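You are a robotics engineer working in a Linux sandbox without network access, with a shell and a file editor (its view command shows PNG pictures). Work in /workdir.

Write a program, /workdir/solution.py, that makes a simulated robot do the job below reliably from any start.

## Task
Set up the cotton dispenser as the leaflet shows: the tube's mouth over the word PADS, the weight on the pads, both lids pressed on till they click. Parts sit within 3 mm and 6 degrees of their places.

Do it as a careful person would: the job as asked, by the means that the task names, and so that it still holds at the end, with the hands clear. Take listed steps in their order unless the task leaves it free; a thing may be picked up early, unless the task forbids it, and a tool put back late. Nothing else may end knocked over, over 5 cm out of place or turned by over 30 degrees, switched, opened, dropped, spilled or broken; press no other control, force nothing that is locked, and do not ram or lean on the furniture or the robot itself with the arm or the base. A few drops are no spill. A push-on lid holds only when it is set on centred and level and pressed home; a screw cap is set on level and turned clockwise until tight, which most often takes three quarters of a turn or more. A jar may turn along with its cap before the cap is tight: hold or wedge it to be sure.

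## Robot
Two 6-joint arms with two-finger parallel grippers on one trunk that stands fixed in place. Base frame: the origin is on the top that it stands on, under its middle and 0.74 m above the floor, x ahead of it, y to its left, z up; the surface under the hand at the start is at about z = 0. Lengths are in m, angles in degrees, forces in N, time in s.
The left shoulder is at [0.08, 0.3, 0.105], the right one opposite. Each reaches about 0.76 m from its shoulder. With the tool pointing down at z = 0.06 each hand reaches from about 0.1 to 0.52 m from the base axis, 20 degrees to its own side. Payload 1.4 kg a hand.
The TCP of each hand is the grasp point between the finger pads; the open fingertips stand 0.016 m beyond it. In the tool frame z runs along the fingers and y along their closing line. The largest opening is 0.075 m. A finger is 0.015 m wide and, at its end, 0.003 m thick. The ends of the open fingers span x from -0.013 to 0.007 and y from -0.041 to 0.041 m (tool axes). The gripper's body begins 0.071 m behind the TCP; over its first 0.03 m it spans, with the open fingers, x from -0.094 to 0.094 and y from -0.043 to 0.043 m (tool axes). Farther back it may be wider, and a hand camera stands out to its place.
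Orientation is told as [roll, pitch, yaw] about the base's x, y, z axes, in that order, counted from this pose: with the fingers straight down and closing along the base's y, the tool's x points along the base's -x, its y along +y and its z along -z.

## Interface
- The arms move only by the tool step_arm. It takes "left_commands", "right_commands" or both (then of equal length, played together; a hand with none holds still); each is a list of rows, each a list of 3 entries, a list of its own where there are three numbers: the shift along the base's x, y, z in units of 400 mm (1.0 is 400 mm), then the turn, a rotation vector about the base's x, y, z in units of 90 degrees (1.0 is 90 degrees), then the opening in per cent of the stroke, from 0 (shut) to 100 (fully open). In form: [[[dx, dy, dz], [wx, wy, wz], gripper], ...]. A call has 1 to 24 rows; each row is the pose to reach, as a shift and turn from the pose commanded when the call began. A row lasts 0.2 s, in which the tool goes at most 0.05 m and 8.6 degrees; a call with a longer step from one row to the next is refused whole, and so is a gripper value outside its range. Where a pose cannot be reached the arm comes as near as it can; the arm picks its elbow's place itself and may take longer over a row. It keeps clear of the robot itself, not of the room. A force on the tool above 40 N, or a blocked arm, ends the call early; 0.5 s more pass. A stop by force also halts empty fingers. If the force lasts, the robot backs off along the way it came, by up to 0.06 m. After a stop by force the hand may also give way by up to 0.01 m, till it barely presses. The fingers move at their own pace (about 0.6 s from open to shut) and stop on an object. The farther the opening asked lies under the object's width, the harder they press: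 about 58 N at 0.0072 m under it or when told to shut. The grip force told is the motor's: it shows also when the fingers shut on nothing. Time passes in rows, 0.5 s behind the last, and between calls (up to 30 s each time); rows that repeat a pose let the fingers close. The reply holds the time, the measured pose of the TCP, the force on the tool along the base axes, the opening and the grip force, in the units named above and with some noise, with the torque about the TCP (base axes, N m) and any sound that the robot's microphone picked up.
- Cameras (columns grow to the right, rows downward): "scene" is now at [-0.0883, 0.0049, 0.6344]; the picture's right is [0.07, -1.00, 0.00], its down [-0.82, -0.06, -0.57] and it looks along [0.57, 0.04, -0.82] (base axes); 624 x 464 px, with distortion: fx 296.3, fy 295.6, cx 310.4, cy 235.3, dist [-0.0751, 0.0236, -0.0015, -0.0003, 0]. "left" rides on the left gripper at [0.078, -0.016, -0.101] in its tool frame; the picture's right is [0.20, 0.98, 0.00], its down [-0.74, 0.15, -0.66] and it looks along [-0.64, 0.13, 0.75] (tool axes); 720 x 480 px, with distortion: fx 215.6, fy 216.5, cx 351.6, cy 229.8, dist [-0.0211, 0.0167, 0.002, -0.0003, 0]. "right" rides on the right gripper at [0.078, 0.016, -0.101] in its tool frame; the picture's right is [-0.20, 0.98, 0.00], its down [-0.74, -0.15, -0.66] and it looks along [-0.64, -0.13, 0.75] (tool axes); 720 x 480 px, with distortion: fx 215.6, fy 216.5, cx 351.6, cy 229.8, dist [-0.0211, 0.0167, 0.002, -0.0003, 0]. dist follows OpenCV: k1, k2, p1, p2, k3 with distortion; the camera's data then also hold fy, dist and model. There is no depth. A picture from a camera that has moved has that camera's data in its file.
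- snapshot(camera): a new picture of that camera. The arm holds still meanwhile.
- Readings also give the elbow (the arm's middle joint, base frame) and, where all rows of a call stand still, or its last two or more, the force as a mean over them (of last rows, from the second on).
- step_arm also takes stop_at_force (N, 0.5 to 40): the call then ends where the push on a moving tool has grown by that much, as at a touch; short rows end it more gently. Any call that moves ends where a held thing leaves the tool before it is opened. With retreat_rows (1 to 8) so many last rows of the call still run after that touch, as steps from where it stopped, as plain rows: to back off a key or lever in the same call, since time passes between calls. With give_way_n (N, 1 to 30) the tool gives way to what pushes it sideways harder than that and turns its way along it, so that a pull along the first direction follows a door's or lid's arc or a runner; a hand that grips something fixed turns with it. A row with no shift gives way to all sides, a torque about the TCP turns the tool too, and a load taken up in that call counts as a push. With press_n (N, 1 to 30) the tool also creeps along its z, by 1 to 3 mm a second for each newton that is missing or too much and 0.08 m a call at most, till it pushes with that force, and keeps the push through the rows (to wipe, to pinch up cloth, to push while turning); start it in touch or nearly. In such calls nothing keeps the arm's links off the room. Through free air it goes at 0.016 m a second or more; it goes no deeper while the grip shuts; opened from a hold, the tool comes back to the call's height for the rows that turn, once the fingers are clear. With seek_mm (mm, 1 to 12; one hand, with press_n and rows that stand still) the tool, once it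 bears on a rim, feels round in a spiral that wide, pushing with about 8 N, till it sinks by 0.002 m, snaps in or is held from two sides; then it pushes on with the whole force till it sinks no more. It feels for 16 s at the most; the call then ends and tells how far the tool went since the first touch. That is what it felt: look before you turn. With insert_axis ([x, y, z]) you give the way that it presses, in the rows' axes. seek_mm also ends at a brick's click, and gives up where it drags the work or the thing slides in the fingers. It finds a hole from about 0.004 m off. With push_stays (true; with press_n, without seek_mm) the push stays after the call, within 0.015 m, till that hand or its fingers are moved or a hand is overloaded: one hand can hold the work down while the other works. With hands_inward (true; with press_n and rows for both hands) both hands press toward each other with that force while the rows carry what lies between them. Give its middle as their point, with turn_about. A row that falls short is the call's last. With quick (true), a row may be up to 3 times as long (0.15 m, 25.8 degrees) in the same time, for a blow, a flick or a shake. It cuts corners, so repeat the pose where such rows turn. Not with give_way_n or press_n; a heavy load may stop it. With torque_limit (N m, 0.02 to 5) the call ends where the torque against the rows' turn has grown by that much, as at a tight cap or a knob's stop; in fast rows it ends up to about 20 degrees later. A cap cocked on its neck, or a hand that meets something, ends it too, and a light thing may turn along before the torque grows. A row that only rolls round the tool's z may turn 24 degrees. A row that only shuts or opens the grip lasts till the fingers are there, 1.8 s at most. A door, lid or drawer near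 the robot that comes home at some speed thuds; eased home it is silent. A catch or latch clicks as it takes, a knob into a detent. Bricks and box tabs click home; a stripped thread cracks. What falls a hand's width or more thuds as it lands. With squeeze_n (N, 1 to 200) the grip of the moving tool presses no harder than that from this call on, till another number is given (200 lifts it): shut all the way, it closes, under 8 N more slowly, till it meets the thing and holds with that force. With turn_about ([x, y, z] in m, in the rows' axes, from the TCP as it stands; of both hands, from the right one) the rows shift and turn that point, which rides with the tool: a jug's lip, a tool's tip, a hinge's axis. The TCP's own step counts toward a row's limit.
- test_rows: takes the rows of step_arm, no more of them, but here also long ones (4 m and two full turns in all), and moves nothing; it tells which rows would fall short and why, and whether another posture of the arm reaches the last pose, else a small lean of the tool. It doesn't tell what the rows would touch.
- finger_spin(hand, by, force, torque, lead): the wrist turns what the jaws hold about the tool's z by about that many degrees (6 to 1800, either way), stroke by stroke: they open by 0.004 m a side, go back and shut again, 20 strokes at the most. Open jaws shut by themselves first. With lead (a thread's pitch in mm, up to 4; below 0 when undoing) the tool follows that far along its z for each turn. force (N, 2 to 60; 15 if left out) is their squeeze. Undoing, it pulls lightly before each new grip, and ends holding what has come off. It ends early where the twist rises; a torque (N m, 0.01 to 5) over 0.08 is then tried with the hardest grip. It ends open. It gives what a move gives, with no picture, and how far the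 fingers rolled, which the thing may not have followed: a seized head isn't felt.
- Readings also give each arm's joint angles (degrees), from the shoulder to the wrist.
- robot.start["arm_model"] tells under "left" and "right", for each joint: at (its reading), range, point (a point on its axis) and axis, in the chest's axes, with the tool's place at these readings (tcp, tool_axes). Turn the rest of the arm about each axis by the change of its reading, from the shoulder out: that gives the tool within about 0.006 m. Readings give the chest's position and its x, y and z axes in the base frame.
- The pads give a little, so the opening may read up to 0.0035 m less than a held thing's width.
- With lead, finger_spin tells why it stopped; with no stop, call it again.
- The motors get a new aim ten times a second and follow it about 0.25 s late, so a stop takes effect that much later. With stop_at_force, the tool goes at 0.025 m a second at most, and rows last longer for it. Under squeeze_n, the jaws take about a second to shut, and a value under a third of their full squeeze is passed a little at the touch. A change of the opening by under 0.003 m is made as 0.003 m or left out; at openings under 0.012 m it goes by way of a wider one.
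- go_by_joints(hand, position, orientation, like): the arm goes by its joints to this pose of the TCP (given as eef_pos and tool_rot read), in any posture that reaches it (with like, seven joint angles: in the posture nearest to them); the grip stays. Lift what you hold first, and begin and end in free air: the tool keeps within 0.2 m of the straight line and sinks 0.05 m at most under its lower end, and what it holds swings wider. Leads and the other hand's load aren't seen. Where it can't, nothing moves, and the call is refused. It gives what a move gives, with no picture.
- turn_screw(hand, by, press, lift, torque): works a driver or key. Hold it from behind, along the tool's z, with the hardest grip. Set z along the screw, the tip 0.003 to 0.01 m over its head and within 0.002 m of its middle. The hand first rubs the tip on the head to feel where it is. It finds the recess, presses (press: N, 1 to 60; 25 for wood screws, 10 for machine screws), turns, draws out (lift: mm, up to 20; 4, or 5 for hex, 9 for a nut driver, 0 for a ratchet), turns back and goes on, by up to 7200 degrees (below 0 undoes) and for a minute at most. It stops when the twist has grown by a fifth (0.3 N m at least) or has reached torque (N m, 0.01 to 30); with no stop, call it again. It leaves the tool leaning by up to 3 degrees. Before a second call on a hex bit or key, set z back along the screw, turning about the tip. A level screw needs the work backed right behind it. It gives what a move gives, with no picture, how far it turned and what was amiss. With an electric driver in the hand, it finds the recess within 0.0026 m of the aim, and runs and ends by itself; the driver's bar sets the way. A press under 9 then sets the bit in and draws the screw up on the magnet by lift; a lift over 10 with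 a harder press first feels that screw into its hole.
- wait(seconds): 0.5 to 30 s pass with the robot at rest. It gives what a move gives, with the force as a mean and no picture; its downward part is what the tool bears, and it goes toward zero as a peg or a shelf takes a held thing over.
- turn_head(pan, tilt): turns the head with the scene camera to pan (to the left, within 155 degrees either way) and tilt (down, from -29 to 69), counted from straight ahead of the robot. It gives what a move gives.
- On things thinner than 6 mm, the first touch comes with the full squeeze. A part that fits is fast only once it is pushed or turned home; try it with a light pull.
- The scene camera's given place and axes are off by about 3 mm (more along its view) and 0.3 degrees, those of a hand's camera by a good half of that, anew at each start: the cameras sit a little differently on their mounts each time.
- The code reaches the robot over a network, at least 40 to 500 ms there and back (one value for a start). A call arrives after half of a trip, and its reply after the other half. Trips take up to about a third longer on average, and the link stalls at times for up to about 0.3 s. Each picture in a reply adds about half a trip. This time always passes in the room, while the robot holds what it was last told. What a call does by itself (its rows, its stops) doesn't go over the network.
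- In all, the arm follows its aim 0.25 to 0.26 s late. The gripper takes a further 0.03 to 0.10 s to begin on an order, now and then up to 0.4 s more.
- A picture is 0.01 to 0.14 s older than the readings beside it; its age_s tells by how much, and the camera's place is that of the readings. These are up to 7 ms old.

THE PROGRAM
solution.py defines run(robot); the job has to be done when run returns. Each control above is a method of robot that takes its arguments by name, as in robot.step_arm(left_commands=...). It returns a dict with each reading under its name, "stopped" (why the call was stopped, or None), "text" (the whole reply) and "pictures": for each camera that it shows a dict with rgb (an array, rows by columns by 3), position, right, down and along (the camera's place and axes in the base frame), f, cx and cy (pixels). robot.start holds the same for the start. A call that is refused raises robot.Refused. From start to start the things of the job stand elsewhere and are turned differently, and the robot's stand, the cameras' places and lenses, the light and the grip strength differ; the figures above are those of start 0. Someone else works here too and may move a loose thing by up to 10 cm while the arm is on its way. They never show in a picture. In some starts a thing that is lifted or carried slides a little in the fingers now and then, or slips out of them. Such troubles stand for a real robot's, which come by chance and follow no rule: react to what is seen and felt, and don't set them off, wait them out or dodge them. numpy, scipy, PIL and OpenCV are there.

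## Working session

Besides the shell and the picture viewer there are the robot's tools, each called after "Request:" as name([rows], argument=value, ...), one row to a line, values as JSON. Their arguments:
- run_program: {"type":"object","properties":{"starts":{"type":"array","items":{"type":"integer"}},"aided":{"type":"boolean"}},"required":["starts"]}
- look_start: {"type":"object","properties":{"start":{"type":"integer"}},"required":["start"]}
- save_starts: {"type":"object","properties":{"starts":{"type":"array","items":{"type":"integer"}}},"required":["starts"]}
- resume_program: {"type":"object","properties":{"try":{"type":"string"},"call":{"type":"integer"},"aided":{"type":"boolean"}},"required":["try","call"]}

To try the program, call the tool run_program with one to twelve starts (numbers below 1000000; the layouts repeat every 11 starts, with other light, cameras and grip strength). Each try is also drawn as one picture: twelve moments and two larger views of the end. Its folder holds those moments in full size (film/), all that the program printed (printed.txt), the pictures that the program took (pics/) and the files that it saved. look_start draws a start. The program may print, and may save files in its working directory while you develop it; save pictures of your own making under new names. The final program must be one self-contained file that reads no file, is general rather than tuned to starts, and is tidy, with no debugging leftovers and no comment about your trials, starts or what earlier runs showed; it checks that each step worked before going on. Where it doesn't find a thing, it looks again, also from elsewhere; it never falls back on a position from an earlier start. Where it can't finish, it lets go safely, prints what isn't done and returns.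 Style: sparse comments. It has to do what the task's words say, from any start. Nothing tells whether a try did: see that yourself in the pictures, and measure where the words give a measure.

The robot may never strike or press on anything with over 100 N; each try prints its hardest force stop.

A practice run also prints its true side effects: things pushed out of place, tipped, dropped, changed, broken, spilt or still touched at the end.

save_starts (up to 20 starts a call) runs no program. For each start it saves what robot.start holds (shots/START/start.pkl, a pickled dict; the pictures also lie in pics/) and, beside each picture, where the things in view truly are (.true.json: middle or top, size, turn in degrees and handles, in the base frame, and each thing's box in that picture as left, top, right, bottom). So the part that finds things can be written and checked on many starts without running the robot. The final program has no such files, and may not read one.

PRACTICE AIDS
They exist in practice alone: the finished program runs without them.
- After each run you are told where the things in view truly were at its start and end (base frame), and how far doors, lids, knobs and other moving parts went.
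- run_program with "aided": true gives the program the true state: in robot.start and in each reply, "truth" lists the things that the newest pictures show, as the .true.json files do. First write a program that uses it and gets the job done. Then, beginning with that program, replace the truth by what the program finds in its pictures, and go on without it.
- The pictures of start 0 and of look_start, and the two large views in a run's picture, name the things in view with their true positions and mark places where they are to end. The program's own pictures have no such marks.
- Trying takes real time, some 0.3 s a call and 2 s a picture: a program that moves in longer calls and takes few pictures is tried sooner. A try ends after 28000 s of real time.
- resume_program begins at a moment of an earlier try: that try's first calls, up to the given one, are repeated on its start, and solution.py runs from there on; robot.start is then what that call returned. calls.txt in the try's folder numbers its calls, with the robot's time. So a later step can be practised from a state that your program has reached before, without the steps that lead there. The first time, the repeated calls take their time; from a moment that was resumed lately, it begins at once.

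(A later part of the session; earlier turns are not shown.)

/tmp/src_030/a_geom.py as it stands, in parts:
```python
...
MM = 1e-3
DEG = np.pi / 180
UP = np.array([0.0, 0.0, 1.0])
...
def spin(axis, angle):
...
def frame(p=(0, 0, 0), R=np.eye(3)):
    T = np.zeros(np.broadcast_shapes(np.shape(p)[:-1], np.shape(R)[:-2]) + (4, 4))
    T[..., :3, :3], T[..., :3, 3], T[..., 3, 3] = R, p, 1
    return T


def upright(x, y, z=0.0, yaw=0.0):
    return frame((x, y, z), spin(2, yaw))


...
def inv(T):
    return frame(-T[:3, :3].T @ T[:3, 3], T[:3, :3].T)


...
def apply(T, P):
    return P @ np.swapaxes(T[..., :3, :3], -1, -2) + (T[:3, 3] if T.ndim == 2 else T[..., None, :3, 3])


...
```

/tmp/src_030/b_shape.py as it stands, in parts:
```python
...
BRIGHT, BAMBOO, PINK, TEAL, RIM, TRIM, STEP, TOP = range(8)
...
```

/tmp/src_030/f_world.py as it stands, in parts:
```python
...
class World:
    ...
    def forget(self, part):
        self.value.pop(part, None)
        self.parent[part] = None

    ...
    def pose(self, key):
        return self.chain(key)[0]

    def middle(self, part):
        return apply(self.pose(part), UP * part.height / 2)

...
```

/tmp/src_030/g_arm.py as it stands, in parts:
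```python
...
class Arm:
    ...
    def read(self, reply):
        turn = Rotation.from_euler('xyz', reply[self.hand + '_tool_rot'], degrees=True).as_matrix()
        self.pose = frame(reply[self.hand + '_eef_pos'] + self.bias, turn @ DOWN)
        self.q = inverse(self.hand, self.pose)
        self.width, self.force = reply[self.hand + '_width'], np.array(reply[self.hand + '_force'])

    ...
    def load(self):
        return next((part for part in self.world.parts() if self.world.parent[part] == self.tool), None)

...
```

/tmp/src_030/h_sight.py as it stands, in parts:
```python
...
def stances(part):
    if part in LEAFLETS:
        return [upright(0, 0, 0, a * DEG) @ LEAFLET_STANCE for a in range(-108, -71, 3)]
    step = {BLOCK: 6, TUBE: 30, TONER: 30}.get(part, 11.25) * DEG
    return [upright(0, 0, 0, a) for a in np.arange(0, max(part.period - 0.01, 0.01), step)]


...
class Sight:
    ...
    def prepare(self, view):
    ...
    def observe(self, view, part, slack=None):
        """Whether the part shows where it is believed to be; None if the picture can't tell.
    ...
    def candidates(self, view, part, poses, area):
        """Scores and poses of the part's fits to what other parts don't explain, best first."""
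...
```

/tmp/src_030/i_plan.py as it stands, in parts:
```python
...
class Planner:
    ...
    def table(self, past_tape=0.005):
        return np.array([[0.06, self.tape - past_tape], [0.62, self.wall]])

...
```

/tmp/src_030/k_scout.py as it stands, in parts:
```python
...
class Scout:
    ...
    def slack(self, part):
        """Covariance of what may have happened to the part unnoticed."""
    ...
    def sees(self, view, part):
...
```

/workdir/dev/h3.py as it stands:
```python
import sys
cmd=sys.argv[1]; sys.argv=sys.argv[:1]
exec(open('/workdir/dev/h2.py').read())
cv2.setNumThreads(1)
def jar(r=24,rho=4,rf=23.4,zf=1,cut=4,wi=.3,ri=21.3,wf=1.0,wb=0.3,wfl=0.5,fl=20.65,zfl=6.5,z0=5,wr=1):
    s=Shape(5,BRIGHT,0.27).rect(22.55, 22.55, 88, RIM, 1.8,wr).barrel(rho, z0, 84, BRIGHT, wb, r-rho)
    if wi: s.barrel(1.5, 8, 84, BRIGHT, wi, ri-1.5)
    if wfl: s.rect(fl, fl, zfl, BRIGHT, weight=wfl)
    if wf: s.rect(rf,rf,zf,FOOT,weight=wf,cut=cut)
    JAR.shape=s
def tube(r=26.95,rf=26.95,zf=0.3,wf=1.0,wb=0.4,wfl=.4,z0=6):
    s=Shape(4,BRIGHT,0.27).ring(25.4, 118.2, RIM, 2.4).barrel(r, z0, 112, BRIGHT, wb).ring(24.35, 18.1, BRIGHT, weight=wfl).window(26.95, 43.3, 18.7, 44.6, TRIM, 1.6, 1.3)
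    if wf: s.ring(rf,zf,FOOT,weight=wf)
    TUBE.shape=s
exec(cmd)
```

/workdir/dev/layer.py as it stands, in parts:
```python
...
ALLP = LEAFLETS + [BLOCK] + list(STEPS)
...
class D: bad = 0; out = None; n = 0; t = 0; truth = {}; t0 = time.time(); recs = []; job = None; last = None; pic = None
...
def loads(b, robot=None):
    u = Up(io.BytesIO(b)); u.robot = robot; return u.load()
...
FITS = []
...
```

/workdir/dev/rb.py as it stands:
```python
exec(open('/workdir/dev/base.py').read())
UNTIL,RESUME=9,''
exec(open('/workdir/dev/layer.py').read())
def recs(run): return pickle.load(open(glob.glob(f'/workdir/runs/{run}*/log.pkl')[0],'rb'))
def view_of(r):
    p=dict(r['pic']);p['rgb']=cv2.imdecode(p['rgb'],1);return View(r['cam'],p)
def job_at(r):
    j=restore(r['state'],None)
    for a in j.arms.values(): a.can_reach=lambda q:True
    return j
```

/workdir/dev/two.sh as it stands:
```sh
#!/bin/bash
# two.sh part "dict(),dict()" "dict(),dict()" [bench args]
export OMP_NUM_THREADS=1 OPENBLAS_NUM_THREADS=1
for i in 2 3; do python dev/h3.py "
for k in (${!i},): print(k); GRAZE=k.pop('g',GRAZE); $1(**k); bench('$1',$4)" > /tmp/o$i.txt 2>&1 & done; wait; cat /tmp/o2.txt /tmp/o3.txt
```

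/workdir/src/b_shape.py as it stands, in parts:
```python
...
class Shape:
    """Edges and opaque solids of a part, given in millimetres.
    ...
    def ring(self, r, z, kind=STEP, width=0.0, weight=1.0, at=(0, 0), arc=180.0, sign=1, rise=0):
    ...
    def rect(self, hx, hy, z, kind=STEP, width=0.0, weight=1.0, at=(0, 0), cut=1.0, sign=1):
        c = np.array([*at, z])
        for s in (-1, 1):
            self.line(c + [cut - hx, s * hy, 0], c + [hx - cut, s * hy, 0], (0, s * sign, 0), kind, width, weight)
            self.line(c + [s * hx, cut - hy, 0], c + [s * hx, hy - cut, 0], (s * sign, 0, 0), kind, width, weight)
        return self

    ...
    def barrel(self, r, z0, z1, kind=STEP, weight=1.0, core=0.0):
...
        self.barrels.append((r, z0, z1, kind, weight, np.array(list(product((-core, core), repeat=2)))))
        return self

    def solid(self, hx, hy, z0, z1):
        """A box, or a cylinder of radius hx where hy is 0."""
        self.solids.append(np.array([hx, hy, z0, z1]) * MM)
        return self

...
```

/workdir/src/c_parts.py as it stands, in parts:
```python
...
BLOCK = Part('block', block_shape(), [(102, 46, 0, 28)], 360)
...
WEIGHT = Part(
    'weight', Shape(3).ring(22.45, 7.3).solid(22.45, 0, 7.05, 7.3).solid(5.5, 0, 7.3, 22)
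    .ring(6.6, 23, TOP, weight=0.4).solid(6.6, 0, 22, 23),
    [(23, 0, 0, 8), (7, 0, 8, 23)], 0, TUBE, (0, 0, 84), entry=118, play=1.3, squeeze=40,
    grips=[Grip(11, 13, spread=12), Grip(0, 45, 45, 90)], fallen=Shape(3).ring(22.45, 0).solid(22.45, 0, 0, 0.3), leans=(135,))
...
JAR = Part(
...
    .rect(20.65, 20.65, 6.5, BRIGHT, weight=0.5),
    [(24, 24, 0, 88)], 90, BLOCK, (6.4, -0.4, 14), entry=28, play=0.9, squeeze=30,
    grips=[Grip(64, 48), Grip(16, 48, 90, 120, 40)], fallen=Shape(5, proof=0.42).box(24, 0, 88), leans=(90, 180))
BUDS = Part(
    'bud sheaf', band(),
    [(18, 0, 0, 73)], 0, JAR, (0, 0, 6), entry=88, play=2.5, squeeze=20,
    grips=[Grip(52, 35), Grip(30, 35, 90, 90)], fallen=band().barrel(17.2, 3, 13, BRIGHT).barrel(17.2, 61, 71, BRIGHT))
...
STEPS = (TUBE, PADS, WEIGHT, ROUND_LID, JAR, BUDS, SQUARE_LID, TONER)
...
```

View /workdir/v/a.png

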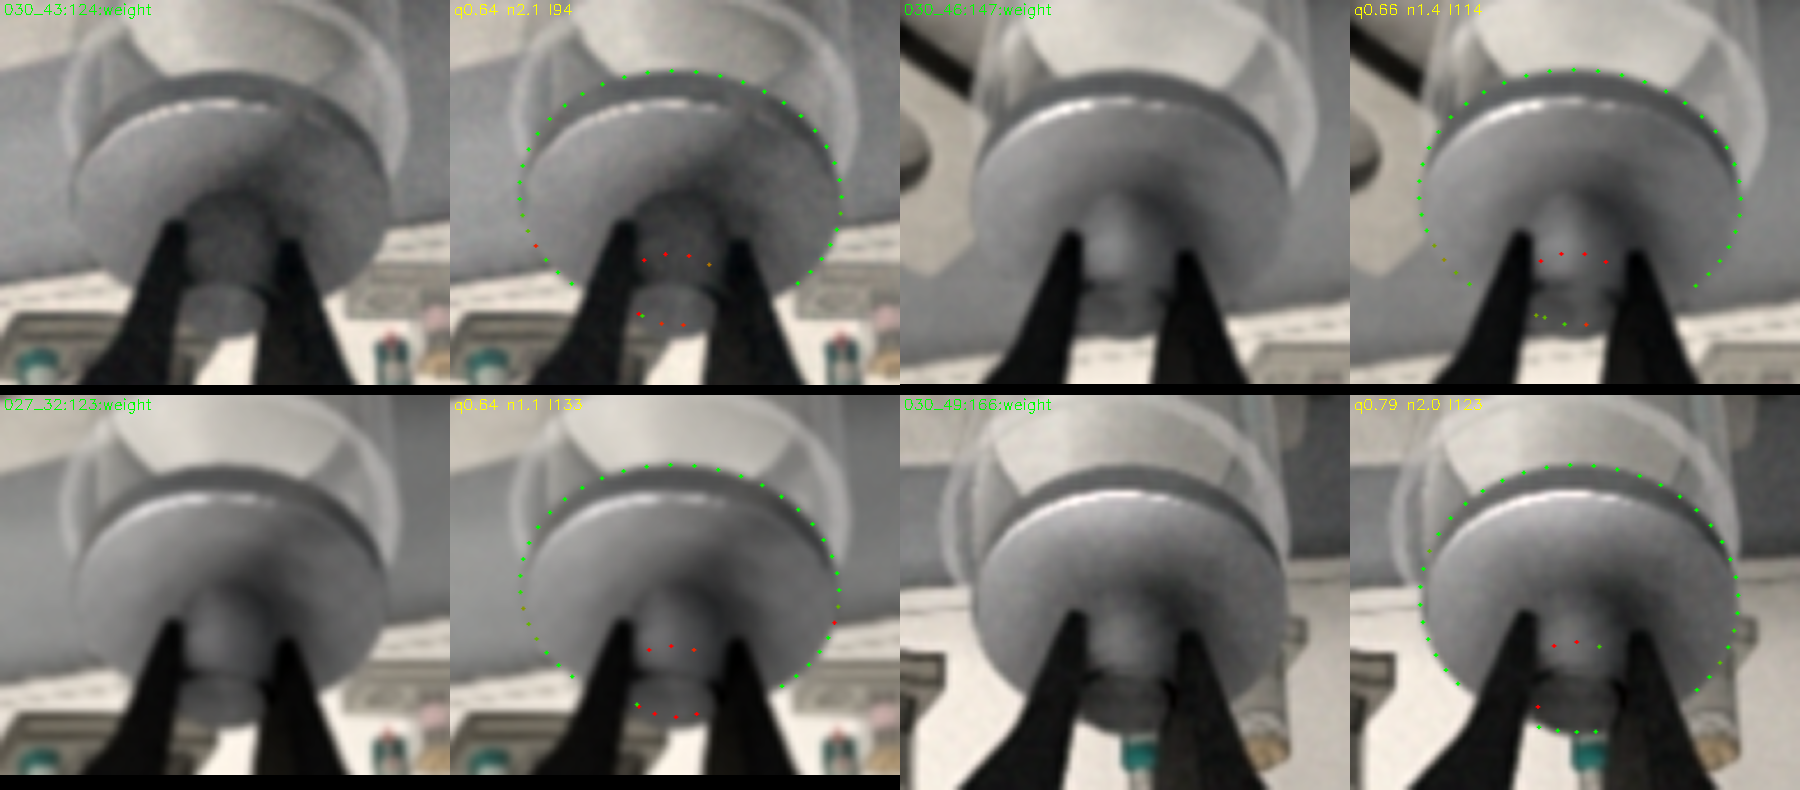

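```bash
cd /workdir && python - <<'EOF'
s=open('dev/h3.py').read()
s=s.replace("exec(cmd)","""def weight(r=22.45,z=7.3,rf=22.45,zf=.5,wf=1,rk=6.6,zk=23,wk=.4):
    s=Shape(3).ring(r, z).solid(r, 0, z-.25, z).solid(5.5, 0, z, 22).ring(rk, zk, TOP, weight=wk).solid(rk, 0, zk-1, zk)
    if wf: s.ring(rf,zf,FOOT,weight=wf)
    WEIGHT.shape=WEIGHT.screen=s
def bud(r=17.2,z0=22.5,z1=51.7,rb=17.2,wb=1):
    BUDS.shape=BUDS.screen=Shape(3).ring(r, z0, PINK, rise=-1).ring(r, z1, PINK, rise=1).barrel(rb, z0, z1, PINK,wb).solid(min(r,rb), 0, 3, 70)
exec(cmd)""")
open('dev/h3.py','w').write(s)
EOF
dev/two.sh weight "dict(),dict(zf=1)" "dict(wf=.6),dict(zf=0)" 2; dev/two.sh bud "dict(rb=17),dict(r=17.6,rb=17)" "dict(r=17,rb=17),dict(r=16.8,rb=16.8)" 9; grep -h -A400 "== insert bud" runs/0[23]*/out.txt | grep "true in block\|== insert bud" | grep -A1 "insert bud" | grep "true in" | cut -c1-150
```

```text
{}
027_start34 119 slant 8 far [ 0.4 -2.9 -2.7] side [ 0.4  0.1 -0.5] z [-0.6 -0.3 -0.1] yaw [ 0.  0. -0.] q [0.5  0.53 0.48]
027_start38 120 slant 14 far [-3.3 -4.4 -4.3 -0.4] side [-0.8 -0.1  0.2 -0.3] z [0.3 0.8 0.8 1.1] yaw [ 0. -0. -0.  0.] q [0.56 0.52 0.48 0.55]
030_start40 125 slant 9 far [2.  1.  1.4] side [0.5 0.6 0.6] z [-2.2 -2.1 -1.9] yaw [ 0. -0.  0.] q [0.55 0.54 0.58]
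030_start47 95 slant 18 far [-2.2 -1.1 -0.3] side [-0.4  0.1 -0.7] z [5.4 4.1 1.1] yaw [ 0.  0. -0.] q [0.54 0.56 0.62]
weight {} 32 xy rms 1.00 max 2.73 | z rms 0.70 max 1.90 | yaw rms 0.00 max 0.00 | q mean 0.55 min 0.40 | unseen 6 false 0
     median far,side,z,yaw [ 0.33  0.16 -0.29 -0.  ] mad [0.82 0.53 0.65 0.  ]
{'zf': 1}
018_start6 126 slant 14 far [ 0.1 -2.6 -0.8] side [0.4 0.5 0.6] z [-0.2 -0.6  1.4] yaw [-0.  0. -0.] q [0.52 0.56 0.54]
027_start34 119 slant 9 far [ 0.4 -3.  -2.8] side [ 0.4  0.1 -0.5] z [-0.5 -0.2 -0.1] yaw [-0. -0. -0.] q [0.56 0.58 0.51]
weight {} 32 xy rms 0.97 max 2.81 | z rms 0.82 max 1.74 | yaw rms 0.00 max 0.00 | q mean 0.55 min 0.44 | unseen 1 false 0
     median far,side,z,yaw [ 0.2   0.06 -0.43  0.  ] mad [0.66 0.44 0.51 0.  ]
{'wf': 0.6}
027_start34 119 slant 8 far [ 0.2 -2.9 -2.8] side [ 0.5  0.1 -0.5] z [-0.5 -0.2  0. ] yaw [ 0.  0. -0.] q [0.56 0.57 0.53]
027_start38 120 slant 15 far [-3.3 -4.3 -4.2 -0.8] side [-0.8 -0.1  0.2 -0.2] z [0.5 0.8 0.8 1.3] yaw [-0.  0.  0.  0.] q [0.58 0.58 0.53 0.58]
030_start43 124 slant 10 far [-3.1] side [-0.2] z [0.2] yaw [0.] q [0.52]
030_start46 147 slant 11 far [-2.9] side [-0.2] z [-0.4] yaw [-0.] q [0.54]
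weight {} 32 xy rms 1.18 max 3.15 | z rms 0.70 max 1.76 | yaw rms 0.00 max 0.00 | q mean 0.56 min 0.46 | unseen 2 false 0
     median far,side,z,yaw [-0.18  0.09 -0.27 -0.  ] mad [0.73 0.44 0.57 0.  ]
{'zf': 0}
020_start21 107 slant 16 far [2.2 1. ] side [0.2 0.7] z [-1.2 -0.7] yaw [0. 0.] q [0.59 0.52]
027_start34 119 slant 7 far [ 0.3 -2.8 -2.7] side [ 0.4  0.1 -0.5] z [-0.5 -0.1  0. ] yaw [-0.  0.  0.] q [0.5  0.49 0.47]
027_start38 120 slant 11 far [-3.2 -4.3 -4.3 -3.7] side [-0.9 -0.1  0.2 -0.1] z [0.2 0.7 0.8 1.5] yaw [ 0.  0. -0. -0.] q [0.62 0.5  0.48 0.48]
030_start40 125 slant 8 far [2.4 1.4 1.8] side [0.4 0.6 0.6] z [-2.7 -2.6 -2.3] yaw [-0.  0. -0.] q [0.5  0.49 0.52]
030_start47 95 slant 14 far [-2.  -1.8 -2.4] side [-0.4  0.1 -0.6] z [5.5 6.  5.2] yaw [-0.  0.  0.] q [0.53 0.56 0.55]
weight {} 32 xy rms 1.42 max 3.66 | z rms 1.14 max 5.18 | yaw rms 0.00 max 0.00 | q mean 0.56 min 0.36 | unseen 2 false 0
     median far,side,z,yaw [ 0.91  0.13 -0.32 -0.  ] mad [0.61 0.37 0.45 0.  ]
{'rb': 17}
018_start9 557 slant 20 far [-31.7 -32.3 -32.1] side [10.3  9.9  8.8] z [3.5 3.9 4.5] yaw [-0.  0.  0.] q [0.75 0.77 0.78]
bud {} 30 xy rms 6.14 max 33.25 | z rms 0.90 max 4.46 | yaw rms 0.00 max 0.00 | q mean 0.74 min 0.63 | unseen 0 false 0
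     median far,side,z,yaw [ 0.64  0.3   0.04 -0.  ] mad [0.57 0.52 0.38 0.  ]
{'r': 17.6, 'rb': 17}
018_start9 557 slant 20 far [-31.4 -32.  -31.8] side [10.3  9.9  8.8] z [3.6 4.1 4.7] yaw [-0.  0.  0.] q [0.62 0.65 0.66]
bud {} 30 xy rms 6.12 max 33.03 | z rms 0.97 max 4.72 | yaw rms 0.00 max 0.00 | q mean 0.66 min 0.57 | unseen 0 false 0
     median far,side,z,yaw [0.79 0.29 0.24 0.  ] mad [0.57 0.48 0.33 0.  ]
{'r': 17, 'rb': 17}
018_start9 557 slant 20 far [-31.8 -32.4 -32.2] side [10.3  9.9  8.8] z [3.4 3.8 4.3] yaw [ 0.  0. -0.] q [0.75 0.76 0.76]
bud {} 30 xy rms 6.15 max 33.36 | z rms 0.89 max 4.34 | yaw rms 0.00 max 0.00 | q mean 0.77 min 0.67 | unseen 0 false 0
     median far,side,z,yaw [ 0.56  0.31 -0.08 -0.  ] mad [0.56 0.52 0.38 0.  ]
{'r': 16.8, 'rb': 16.8}
018_start9 557 slant 19 far [-33.1 -33.8 -33.5] side [10.3  9.9  8.8] z [4.8 5.2 5.7] yaw [-0. -0. -0.] q [0.8  0.81 0.82]
bud {} 30 xy rms 6.37 max 34.65 | z rms 1.20 max 5.72 | yaw rms 0.00 max 0.00 | q mean 0.80 min 0.67 | unseen 0 false 0
     median far,side,z,yaw [-0.39  0.3   0.46  0.  ] mad [0.63 0.51 0.48 0.  ]
[287 488] == true in block [ 6.  -0.7 42. ] yaw 0.0 est in home [   0.     0.     6.    -0.    -0.  -142.2]
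[252 509] == true in block [ 6.9 -1.7 42. ] yaw -0.0 est in home [  0.    0.    6.   -0.   -0.  -96.9]
[331 627] == true in block [ 7.  -0.6 42. ] yaw 0.0 est in home [ -0.89   0.33   5.31  -0.23  -0.14 -16.33]
[333 579] == true in block [ 8.6 -0.7 42. ] yaw -0.0 est in home [ -0.33  -0.26   4.76  -0.35  -0.4  -10.95]
[334 601] == true in block [ 6.3 -0.4 42. ] yaw -0.0 est in home [ 0.32 -0.24  4.92 -0.46  0.08 66.66]
[717 1560] == true in block [ 6.3 -0.6 42. ] yaw -0.0 est in home [  0.     0.     6.     0.     0.   112.34]
[298 652] == true in block [ 6.1 -0.3 42. ] yaw -0.0 est in home [ 0.    0.    6.    0.    0.   67.77]
[412 812] == true in block [ 7.1 -0.  42. ] yaw -0.0 est in home [ -0.55  -0.19   4.7   -0.17  -0.09 -54.12]
[241 417] == true in block [ 6.2 -1.1 42. ] yaw -0.0 est in home [ 0.25  0.34  4.62 -0.46 -0.07 30.08]
[288 571] == true in block [ 4.1  1.  42. ] yaw -0.0 est in home [   0.      0.      6.     -0.     -0.   -127.66]
[436 830] == true in block [ 7.1 -0.1 42. ] yaw 0.0 est in home [ -0.2    0.36   5.6    0.06  -0.24 -22.62]
[268 515] == true in block [ 7.  -0.6 42. ] yaw 0.0 est in home [  0.     0.     6.     0.     0.   -45.09]
[236 436] == true in block [ 7.7 -1.2 42. ] yaw -0.0 est in home [-0.39  1.    5.24 -0.26 -0.43 -7.47]
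[221 472] == true in block [ 7.3 -0.1 42. ] yaw -0.0 est in home [ -0.65  -0.32   4.51  -0.06  -0.15 -30.02]
[333 604] == true in block [ 7.5 -1.2 42. ] yaw 0.0 est in home [ -0.37   0.46   5.13  -0.14  -0.09 -28.06]
[220 441] == true in block [ 6.  -1.2 42. ] yaw -0.0 est in home [-0.4  -0.27  5.16  0.04 -0.22 44.95]
[222 404] == true in block [ 4.9  1.1 42. ] yaw -0.0 est in home [  1.04  -0.68   5.97   0.06   0.02 -67.37]
[326 641] == true in block [ 7.1 -0.1 42. ] yaw 0.0 est in home [ -0.47   0.69   5.56  -0.08  -0.17 -30.45]
[262 468] == true in block [ 6.2 -1.1 42. ] yaw 0.0 est in home [ -0.05   0.17   5.25  -0.03  -0.23 -22.12]
```

```bash
cd /workdir && diff -r dev/src_030 src | head -80; dev/two.sh weight "dict(zf=1,z=7,r=22.3,rf=22.3),dict(zf=1,z=6.7),dict(zf=1,z=7.8),dict(zf=1,zk=24)" "dict(zf=1,zk=22),dict(zf=1,wk=1),dict(zf=1,r=22.7,rf=22.7),dict(zf=1,z=6.7,r=22.7,rf=22.7)" 2
```

```text
diff -r dev/src_030/b_shape.py src/b_shape.py
4,5c4,5
< # and the edge of a top face, which is brighter than the wall under it.
< BRIGHT, BAMBOO, PINK, TEAL, RIM, TRIM, STEP, TOP = range(8)
---
> # the edge of a top face, which is brighter than the wall under it; the near foot of a clear wall.
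> BRIGHT, BAMBOO, PINK, TEAL, RIM, TRIM, STEP, TOP, FOOT = range(9)
60,61c60,62
<     def barrel(self, r, z0, z1, kind=STEP, weight=1.0, square=False):
<         self.barrels.append((r, z0, z1, kind, weight, square))
---
>     def barrel(self, r, z0, z1, kind=STEP, weight=1.0, core=0.0):
>         """An upright wall at the distance r round a square of half-width core."""
>         self.barrels.append((r, z0, z1, kind, weight, np.array(list(product((-core, core), repeat=2)))))
91,103c92,99
<         far, toward = np.hypot(*eye[:2]) / MM, np.arctan2(eye[1], eye[0])
<         for r, z0, z1, kind, weight, square in self.barrels:
<             if far < 1.5 * r:
<                 continue
<             if square:
<                 C = r * np.array([[1, 1], [1, -1], [-1, 1], [-1, -1.0]])
<                 d = eye[:2] / MM - C
<                 a = wrap(np.arctan2(d[:, 1], d[:, 0]) - toward)
<                 ends = C[[a.argmin(), a.argmax()]]
<             else:
<                 a = toward + np.array([-1, 1]) * np.arccos(r / far)
<                 ends = r * np.c_[np.cos(a), np.sin(a)]
<             rows += [self._line((*e, z0), (*e, z1), (*e, 0), kind, 0, weight) for e in ends]
---
>         for r, z0, z1, kind, weight, corners in self.barrels:
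>             x, y = (eye[:2] / MM - corners).T
>             for s in (-1, 1) if np.hypot(x, y).min() > 1.5 * r else ():
>                 a = np.arctan2(y, x) + s * np.arccos(r / np.hypot(x, y))
>                 k = np.argmin(s * wrap(a - np.arctan2(eye[1], eye[0])))
>                 out = np.array([np.cos(a[k]), np.sin(a[k])])
>                 end = corners[k] + r * out
>                 rows.append(self._line((*end, z0), (*end, z1), (*out, 0), kind, 0, weight))
diff -r dev/src_030/c_parts.py src/c_parts.py
96c96
<     'jar', Shape(5, proof=0.27).rect(22.55, 22.55, 88, RIM, 1.8).barrel(23.25, 5, 84, BRIGHT, 0.5, True)
---
>     'jar', Shape(5, proof=0.27).rect(22.55, 22.55, 88, RIM, 1.8).barrel(4, 5, 84, BRIGHT, 0.5, 20)
diff -r dev/src_030/d_view.py src/d_view.py
2a3
> GRAZE = 0.1
71,73c72,75
<         ray = E[:, :3] - eye
<         across = np.cross(unit(ray), unit(E[:, 3:6]))
<         seen &= (np.linalg.norm(across, axis=1) > 0.2) & ((E[:, 9] != RIM) | (unit(ray)[:, 2] < -0.1))
---
>         ray = unit(E[:, :3] - eye)
>         across = np.cross(ray, unit(E[:, 3:6]))
>         seen &= (np.linalg.norm(across, axis=1) > 0.2) & ((E[:, 9] != RIM) | (ray[:, 2] < -GRAZE))
>         seen &= (E[:, 9] != FOOT) | ((ray * E[:, 6:9]).sum(1) < 0)
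{'zf': 1, 'z': 7, 'r': 22.3, 'rf': 22.3}
027_start38 120 slant 16 far [-3.  -1.9 -1.5 -0.8] side [-0.8 -0.1  0.2 -0.2] z [5.3 1.6 1.2 1.5] yaw [-0. -0. -0.  0.] q [0.52 0.55 0.59 0.6 ]
weight {} 32 xy rms 0.82 max 1.58 | z rms 0.67 max 1.96 | yaw rms 0.00 max 0.00 | q mean 0.58 min 0.46 | unseen 1 false 0
     median far,side,z,yaw [-0.12  0.11  0.02  0.  ] mad [0.5  0.42 0.51 0.  ]
{'zf': 1, 'z': 6.7}
weight {} 32 xy rms 0.73 max 1.60 | z rms 0.46 max 1.04 | yaw rms 0.00 max 0.00 | q mean 0.64 min 0.54 | unseen 0 false 0
     median far,side,z,yaw [ 0.19  0.06 -0.05 -0.  ] mad [0.47 0.42 0.5  0.  ]
{'zf': 1, 'z': 7.8}
030_start40 125 slant 9 far [2.1 1.1 1.5] side [0.5 0.6 0.6] z [-2.8 -2.7 -2.4] yaw [ 0. -0.  0.] q [0.53 0.52 0.56]
030_start47 95 slant 18 far [-2.5 -2.4 -0.7] side [-0.4  0.1 -0.8] z [5.3 5.8 1. ] yaw [-0.  0. -0.] q [0.54 0.55 0.6 ]
weight {} 32 xy rms 0.78 max 1.84 | z rms 0.78 max 2.44 | yaw rms 0.00 max 0.00 | q mean 0.58 min 0.39 | unseen 4 false 0
     median far,side,z,yaw [ 0.12  0.12 -0.32 -0.  ] mad [0.47 0.49 0.71 0.  ]
{'zf': 1, 'zk': 24}
030_start50 114 slant 9 far [-0.  -3.  -4.5] side [0.  0.1 0.4] z [-0.4 -0.8  0.6] yaw [ 0. -0.  0.] q [0.51 0.53 0.49]
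weight {} 32 xy rms 1.14 max 4.47 | z rms 0.82 max 2.32 | yaw rms 0.00 max 0.00 | q mean 0.54 min 0.43 | unseen 2 false 0
     median far,side,z,yaw [ 0.27  0.06 -0.41  0.  ] mad [0.51 0.49 0.62 0.  ]
{'zf': 1, 'zk': 22}
018_start6 126 slant 13 far [ 0.1 -2.6 -1. ] side [0.4 0.5 0.5] z [-0.1 -0.7  1.9] yaw [-0.  0. -0.] q [0.51 0.53 0.51]
027_start34 119 slant 12 far [ 0.4 -2.9 -0.9] side [ 0.4  0.1 -0.6] z [-0.5 -0.6  2. ] yaw [-0.  0. -0.] q [0.54 0.55 0.54]
030_start46 147 slant 11 far [-2.9] side [-0.2] z [-0.6] yaw [-0.] q [0.46]
030_start47 95 slant 13 far [-2.5 -0.9  0.1] side [-0.4  0.1 -0.6] z [5.4 3.1 0.1] yaw [0. 0. 0.] q [0.49 0.54 0.55]
030_start50 114 slant 12 far [-0.  -3.  -1.8] side [0.  0.1 0.2] z [-0.3 -0.9  1.7] yaw [ 0.  0. -0.] q [0.51 0.5  0.48]
weight {} 32 xy rms 1.05 max 2.89 | z rms 1.09 max 2.17 | yaw rms 0.00 max 0.00 | q mean 0.55 min 0.45 | unseen 1 false 0
     median far,side,z,yaw [-0.01  0.05 -0.27 -0.  ] mad [0.74 0.39 0.87 0.  ]
{'zf': 1, 'wk': 1}
weight {} 32 xy rms 0.78 max 1.82 | z rms 0.71 max 1.49 | yaw rms 0.00 max 0.00 | q mean 0.55 min 0.43 | unseen 3 false 0
     median far,side,z,yaw [ 0.01  0.08 -0.16 -0.  ] mad [0.55 0.34 0.76 0.  ]
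{'zf': 1, 'r': 22.7, 'rf': 22.7}
018_start8 145 slant 14 far [1.8 2.4] side [-0.2  0.3] z [-0.5 -1.1] yaw [ 0. -0.] q [0.6  0.58]
020_start21 107 slant 12 far [2.1 1.4] side [0.3 0.8] z [-1.8 -1.9] yaw [-0.  0.] q [0.51 0.53]
027_start32 123 slant 20 far [ 2.1 -0.1] side [-0.2  0.3] z [-2.1 -0.2] yaw [-0.  0.] q [0.47 0.55]
030_start40 125 slant 10 far [2.5 1.5 1.9] side [0.5 0.6 0.6] z [-2.8 -2.7 -2.4] yaw [-0.  0. -0.] q [0.62 0.64 0.63]
weight {} 32 xy rms 1.24 max 2.46 | z rms 1.22 max 2.43 | yaw rms 0.00 max 0.00 | q mean 0.55 min 0.43 | unseen 2 false 0
     median far,side,z,yaw [ 0.97  0.08 -0.94 -0.  ] mad [0.6  0.41 0.72 0.  ]
{'zf': 1, 'z': 6.7, 'r': 22.7, 'rf': 22.7}
018_start8 145 slant 14 far [1.7 2.2] side [-0.1  0.3] z [-0.1 -0.6] yaw [0. 0.] q [0.71 0.67]
020_start21 107 slant 12 far [2.  1.1] side [0.3 0.8] z [-1.4 -1.3] yaw [-0.  0.] q [0.63 0.58]
030_start40 125 slant 11 far [2.2 1.2 1.5] side [0.5 0.6 0.6] z [-2.1 -2.  -1.7] yaw [ 0. -0. -0.] q [0.72 0.72 0.73]
weight {} 32 xy rms 1.11 max 2.24 | z rms 0.71 max 1.69 | yaw rms 0.00 max 0.00 | q mean 0.65 min 0.53 | unseen 0 false 0
     median far,side,z,yaw [ 0.9   0.06 -0.58 -0.  ] mad [0.44 0.42 0.43 0.  ]
```

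```bash
cd /workdir && cat > dev/h6.py <<'EOF'
# collects pictures that show a part standing on the table, or in its home
exec(open('/workdir/dev/rb.py').read())
import os
out={p:[] for p in (JAR,WEIGHT,BUDS)}
for d in sorted(glob.glob('runs/0[2-9]*')):
    if not os.path.exists(d+'/log.pkl') or d[5:8] not in ('020','021','027','030'): continue
    R=pickle.load(open(d+'/log.pkl','rb'));pics={r['n']:r for r in R if r['kind']=='pic'};cnt={}
    for o in R:
        if o['kind']!='obs' or ALLP[o['part']] not in out or not o['fits'] or not o['fits'][0] or o['n'] not in pics: continue
        p=ALLP[o['part']];r=pics[o['n']];j=job_at(r);T=loads(r['truth']);w=j.world
        if p not in w.value or isinstance(w.parent[p],tuple) or p not in T or T[p].get('tilt',0)>3 or np.linalg.norm(w.middle(p)-T[p]['centre'])>.015 or p in getattr(j.scout,'lost',{}): continue
        far=np.linalg.norm(o['before'][:3,3]);kind='home' if w.parent[p] else 'scene' if r['cam']=='scene' else 'near' if far<.26 else 'mid' if far<.38 else None
        cnt[p,kind]=cnt.get((p,kind),0)+1
        if kind and cnt[p,kind]<=(1 if kind in('scene','mid') else 2): out[p].append((kind,d[5:],r))
for p in out: print(p.name,len(out[p]));pickle.dump(out[p],open('/tmp/table_%s.pkl'%p.name.split()[0],'wb'))
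EOF
python dev/h6.py; python - <<'EOF'
s=open('dev/h3.py').read()
s=s.replace("exec(cmd)","""def table(name,*a):
    p=next(p for p in STEPS if p.name.startswith(name));A={}
    for kind,run,r in pickle.load(open(f'/tmp/table_{name}.pkl','rb')):
        j=job_at(r);w=j.world;v=j.sight.prepare(view_of(r));j.scout.sees(v,BLOCK)
        if w.parent[p] and p.home is not BLOCK: j.sight.observe(v,p.home)
        s=j.sight.observe(v,p,j.scout.slack(p));q=max([f.quality for f in FITS if f] or [0]);D.recs.clear()
        T=loads(r['truth']);b=T[BLOCK];Tb=upright(*b['centre'],b['yaw']*DEG)@frame(-UP*.014)
        e=w.middle(p)-apply(w.pose(BLOCK)@inv(Tb),np.array(T[p]['centre']));f=w.middle(p)-w.pose(v.name)[:3,3];e=spin(2,-np.arctan2(f[1],f[0]))@e/MM
        sc=np.nan
        if kind in('scene','mid'):
            m=w.middle(p);w.forget(p);c=j.sight.candidates(v,p,stances(p),np.clip(m[:2]+[[-.15],[.15]],*j.planner.table()))
            sc=max([x for x,K in c if np.hypot(*(K[:2,3]-m[:2]))<.012] or [-.3]);fs=max([x for x,K in c if np.hypot(*(K[:2,3]-m[:2]))>.012] or [-.3])
        if q: A.setdefault(kind,[]).append([q,*e,{True:1,None:0,False:-1}[s],sc,fs if sc==sc else sc])
    for k,a in sorted(A.items()):
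        a=np.array(a);print('  ',k,len(a),'q',np.percentile(a[:,0],[0,10,50]),'e',a[:,1:4].mean(0),a[:,1:4].std(0),'none',(a[:,4]==0).sum(),'false',(a[:,4]<0).sum(),*(('score',np.percentile(a[:,5],[0,10,50]),'wrong',np.percentile(a[:,6],[50,90,100])) if k in('scene','mid') else ()))
def oldjar():
    JAR.shape=Shape(5, proof=0.27).rect(22.55, 22.55, 88, RIM, 1.8).barrel(.01, 5, 84, BRIGHT, 0.5, 23.25).rect(20.65, 20.65, 6.5, BRIGHT, weight=0.5)
exec(cmd)""")
s=s.replace("rf=23.4,zf=1,","rf=23.4,zf=1.2,").replace("fl=20.65,zfl=6.5","fl=20.5,zfl=6.5")
open('dev/h3.py','w').write(s)
EOF
export OMP_NUM_THREADS=1 OPENBLAS_NUM_THREADS=1; time (python dev/h3.py "
GRAZE=.17;oldjar();table('jar');jar();print();table('jar')" > /tmp/a.txt 2>&1 & python dev/h3.py "
table('weight');weight(zf=1,z=6.7);print();table('weight');print('buds');table('bud');bud(r=16.9,rb=16.9);print();table('bud')" > /tmp/b.txt 2>&1; wait); cat /tmp/a.txt /tmp/b.txt
```

```text
jar 151
weight 128
bud sheaf 128
   home 41 q [0.27 0.46 0.64] e [-0.18  0.32  0.4 ] [0.79 0.44 3.5 ] none 1 false 0
   mid 29 q [0.39 0.49 0.6 ] e [-0.35 -0.95 -0.39] [1.65 1.09 0.13] none 0 false 0 score [-0.3   0.1   0.28] wrong [-0.08  0.05  0.26]
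   near 52 q [0.22 0.34 0.49] e [ 0.41 -1.7  -0.69] [1.41 1.   0.39] none 1 false 0
   scene 28 q [0.19 0.23 0.42] e [ 0.79 -1.15 -0.4 ] [1.09 1.08 0.2 ] none 3 false 0 score [-0.3  -0.3   0.09] wrong [-0.09 -0.03 -0.01]

   home 41 q [0.23 0.37 0.61] e [-0.32  0.3  -0.18] [0.36 0.46 0.18] none 1 false 0
   mid 29 q [0.29 0.4  0.48] e [-0.4  -0.78 -0.37] [1.39 1.31 0.13] none 0 false 0 score [-0.3  -0.25  0.11] wrong [-0.09  0.03  0.12]
   near 52 q [0.24 0.39 0.48] e [ 0.36 -1.69 -0.68] [1.44 1.05 0.39] none 1 false 0
   scene 28 q [0.16 0.18 0.34] e [ 0.79 -1.17 -0.4 ] [1.09 1.09 0.2 ] none 6 false 0 score [-0.3 -0.3 -0.1] wrong [-0.1  -0.03  0.08]
   home 19 q [0.4  0.42 0.55] e [-0.71 -0.74  1.59] [0.87 0.57 0.72] none 5 false 0
   mid 26 q [0.5  0.6  0.67] e [-0.41  0.36 -0.57] [0.99 0.76 0.21] none 0 false 0 score [-0.3  -0.05  0.25] wrong [-0.2  -0.12 -0.04]
   near 54 q [0.49 0.68 0.81] e [-0.71  0.11 -0.35] [0.87 0.7  0.22] none 0 false 0
   scene 28 q [0.4  0.45 0.5 ] e [-0.47  0.23 -0.52] [1.03 0.43 0.17] none 0 false 0 score [-0.12 -0.04  0.1 ] wrong [-0.17 -0.12  0.01]

   home 19 q [0.41 0.45 0.57] e [-0.71 -0.6   2.07] [0.88 0.51 0.67] none 1 false 0
   mid 26 q [0.52 0.56 0.63] e [-0.19  0.32 -0.54] [0.87 0.73 0.19] none 0 false 0 score [-0.3  -0.3  -0.01] wrong [-0.24 -0.16 -0.06]
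   near 54 q [0.37 0.52 0.62] e [-0.7   0.09 -0.28] [0.83 0.7  0.23] none 2 false 0
   scene 28 q [0.35 0.38 0.43] e [ 0.    0.29 -0.51] [1.12 0.43 0.17] none 2 false 0 score [-0.3  -0.06  0.05] wrong [-0.2  -0.11  0.03]
buds
   home 18 q [0.34 0.41 0.55] e [ 0.39  0.26 -0.26] [0.91 0.5  0.56] none 3 false 1
   mid 26 q [0.35 0.49 0.62] e [ 1.47 -0.98 -0.84] [2.29 1.38 0.2 ] none 1 false 0 score [-0.3   0.07  0.22] wrong [-0.18 -0.11 -0.07]
   near 54 q [0.28 0.55 0.73] e [ 0.78 -1.83 -1.09] [1.65 1.25 0.4 ] none 2 false 1
   scene 30 q [0.41 0.51 0.61] e [ 1.39 -1.25 -0.87] [1.96 0.79 0.22] none 0 false 0 score [-0.3   0.11  0.2 ] wrong [-0.22 -0.19 -0.15]

   home 18 q [0.35 0.39 0.54] e [-0.07  0.18  0.26] [0.68 0.54 0.43] none 3 false 1
   mid 26 q [0.35 0.49 0.63] e [ 1.35 -0.97 -0.83] [2.19 1.36 0.2 ] none 2 false 0 score [-0.3   0.07  0.22] wrong [-0.19 -0.1  -0.04]
   near 54 q [0.2  0.51 0.71] e [ 0.71 -1.79 -1.06] [1.66 1.25 0.39] none 2 false 1
   scene 30 q [0.37 0.51 0.59] e [ 1.34 -1.23 -0.87] [1.96 0.8  0.22] none 0 false 0 score [-0.3   0.12  0.18] wrong [-0.23 -0.18 -0.14]
real	3m1.753s
user	5m39.287s
sys	0m0.635s
```

```bash
cd /workdir && sed -i "s/        if q: A.setdefault/        if q and not s and a: print(kind,run,r['n'],s,round(q,2))\n        if q: A.setdefault/" dev/h3.py; export OMP_NUM_THREADS=1 OPENBLAS_NUM_THREADS=1; time (python dev/h3.py "
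GRAZE=.17;jar(wf=0,wi=0,wb=.5,fl=20.65);table('jar',1);oldjar();table('jar',1)" > /tmp/a.txt 2>&1 & python dev/h3.py "
bud(r=17,rb=17);table('bud',1)
for k in (dict(zf=1,z=6.4),dict(zf=.8,z=6.5,r=22.4,rf=22.4),dict(zf=1,z=6.6,zk=23.6),dict(zf=1,z=6.6,zk=22.4)): print(k);weight(**k);bench('weight',2)" > /tmp/b.txt 2>&1; wait); cat /tmp/a.txt /tmp/b.txt
```

```text
scene 027_start34 38 None 0.23
scene 030_start41 47 None 0.19
near 030_start41 227 None 0.23
scene 030_start48 40 None 0.21
   home 41 q [0.28 0.45 0.66] e [-0.22  0.26 -0.15] [0.72 0.42 0.19] none 0 false 0
   mid 29 q [0.37 0.46 0.6 ] e [-0.23 -1.02 -0.4 ] [1.46 1.06 0.13] none 0 false 0 score [-0.3   0.1   0.29] wrong [-0.08  0.15  0.31]
   near 52 q [0.23 0.37 0.5 ] e [ 0.4  -1.69 -0.7 ] [1.43 1.05 0.39] none 1 false 0
   scene 28 q [0.19 0.23 0.42] e [ 0.79 -1.15 -0.4 ] [1.09 1.08 0.2 ] none 3 false 0 score [-0.3  -0.3   0.09] wrong [-0.09 -0.03 -0.01]
home 021_start26 182 None 0.27
scene 027_start34 38 None 0.22
scene 030_start41 47 None 0.19
near 030_start41 227 None 0.22
scene 030_start48 40 None 0.21
   home 41 q [0.27 0.46 0.64] e [-0.18  0.32  0.4 ] [0.79 0.44 3.5 ] none 1 false 0
   mid 29 q [0.39 0.49 0.6 ] e [-0.35 -0.95 -0.39] [1.65 1.09 0.13] none 0 false 0 score [-0.3   0.1   0.28] wrong [-0.08  0.05  0.26]
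   near 52 q [0.22 0.34 0.49] e [ 0.41 -1.7  -0.69] [1.41 1.   0.39] none 1 false 0
   scene 28 q [0.19 0.23 0.42] e [ 0.79 -1.15 -0.4 ] [1.09 1.08 0.2 ] none 3 false 0 score [-0.3  -0.3   0.09] wrong [-0.09 -0.03 -0.01]
near 020_start21 22 None 0.34
home 020_start21 287 None 0.35
mid 021_start24 17 None 0.35
near 021_start24 135 None 0.41
near 027_start34 32 False 0.28
home 027_start37 717 None 0.44
home 030_start43 268 False 0.36
   home 18 q [0.35 0.42 0.55] e [0.1  0.21 0.04] [0.62 0.52 0.47] none 2 false 1
   mid 26 q [0.35 0.5  0.62] e [ 1.37 -0.95 -0.83] [2.21 1.37 0.19] none 1 false 0 score [-0.3   0.07  0.21] wrong [-0.18 -0.11 -0.07]
   near 54 q [0.28 0.51 0.74] e [ 0.7  -1.78 -1.06] [1.64 1.26 0.39] none 2 false 1
   scene 30 q [0.4  0.5  0.59] e [ 1.36 -1.24 -0.87] [1.96 0.8  0.22] none 0 false 0 score [-0.3   0.1   0.18] wrong [-0.22 -0.19 -0.14]
{'zf': 1, 'z': 6.4}
weight {} 32 xy rms 0.76 max 1.49 | z rms 0.74 max 2.28 | yaw rms 0.00 max 0.00 | q mean 0.68 min 0.59 | unseen 0 false 0
     median far,side,z,yaw [0.08 0.08 0.3  0.  ] mad [0.53 0.42 0.48 0.  ]
{'zf': 0.8, 'z': 6.5, 'r': 22.4, 'rf': 22.4}
027_start38 120 slant 16 far [-2.7 -1.9 -1.5 -0.7] side [-0.8 -0.1  0.2 -0.2] z [5.2 2.1 1.7 2.1] yaw [-0. -0.  0. -0.] q [0.56 0.6  0.59 0.66]
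weight {} 32 xy rms 0.75 max 1.49 | z rms 0.71 max 2.16 | yaw rms 0.00 max 0.00 | q mean 0.64 min 0.53 | unseen 0 false 0
     median far,side,z,yaw [0.13 0.06 0.2  0.  ] mad [0.56 0.43 0.46 0.  ]
{'zf': 1, 'z': 6.6, 'zk': 23.6}
weight {} 32 xy rms 0.73 max 1.48 | z rms 0.61 max 1.82 | yaw rms 0.00 max 0.00 | q mean 0.66 min 0.55 | unseen 0 false 0
     median far,side,z,yaw [0.08 0.07 0.1  0.  ] mad [0.53 0.42 0.47 0.  ]
{'zf': 1, 'z': 6.6, 'zk': 22.4}
weight {} 32 xy rms 0.72 max 1.56 | z rms 0.53 max 1.26 | yaw rms 0.00 max 0.00 | q mean 0.67 min 0.56 | unseen 0 false 0
     median far,side,z,yaw [0.08 0.06 0.08 0.  ] mad [0.52 0.42 0.42 0.  ]
real	2m59.662s
user	4m38.130s
sys	0m1.248s
```

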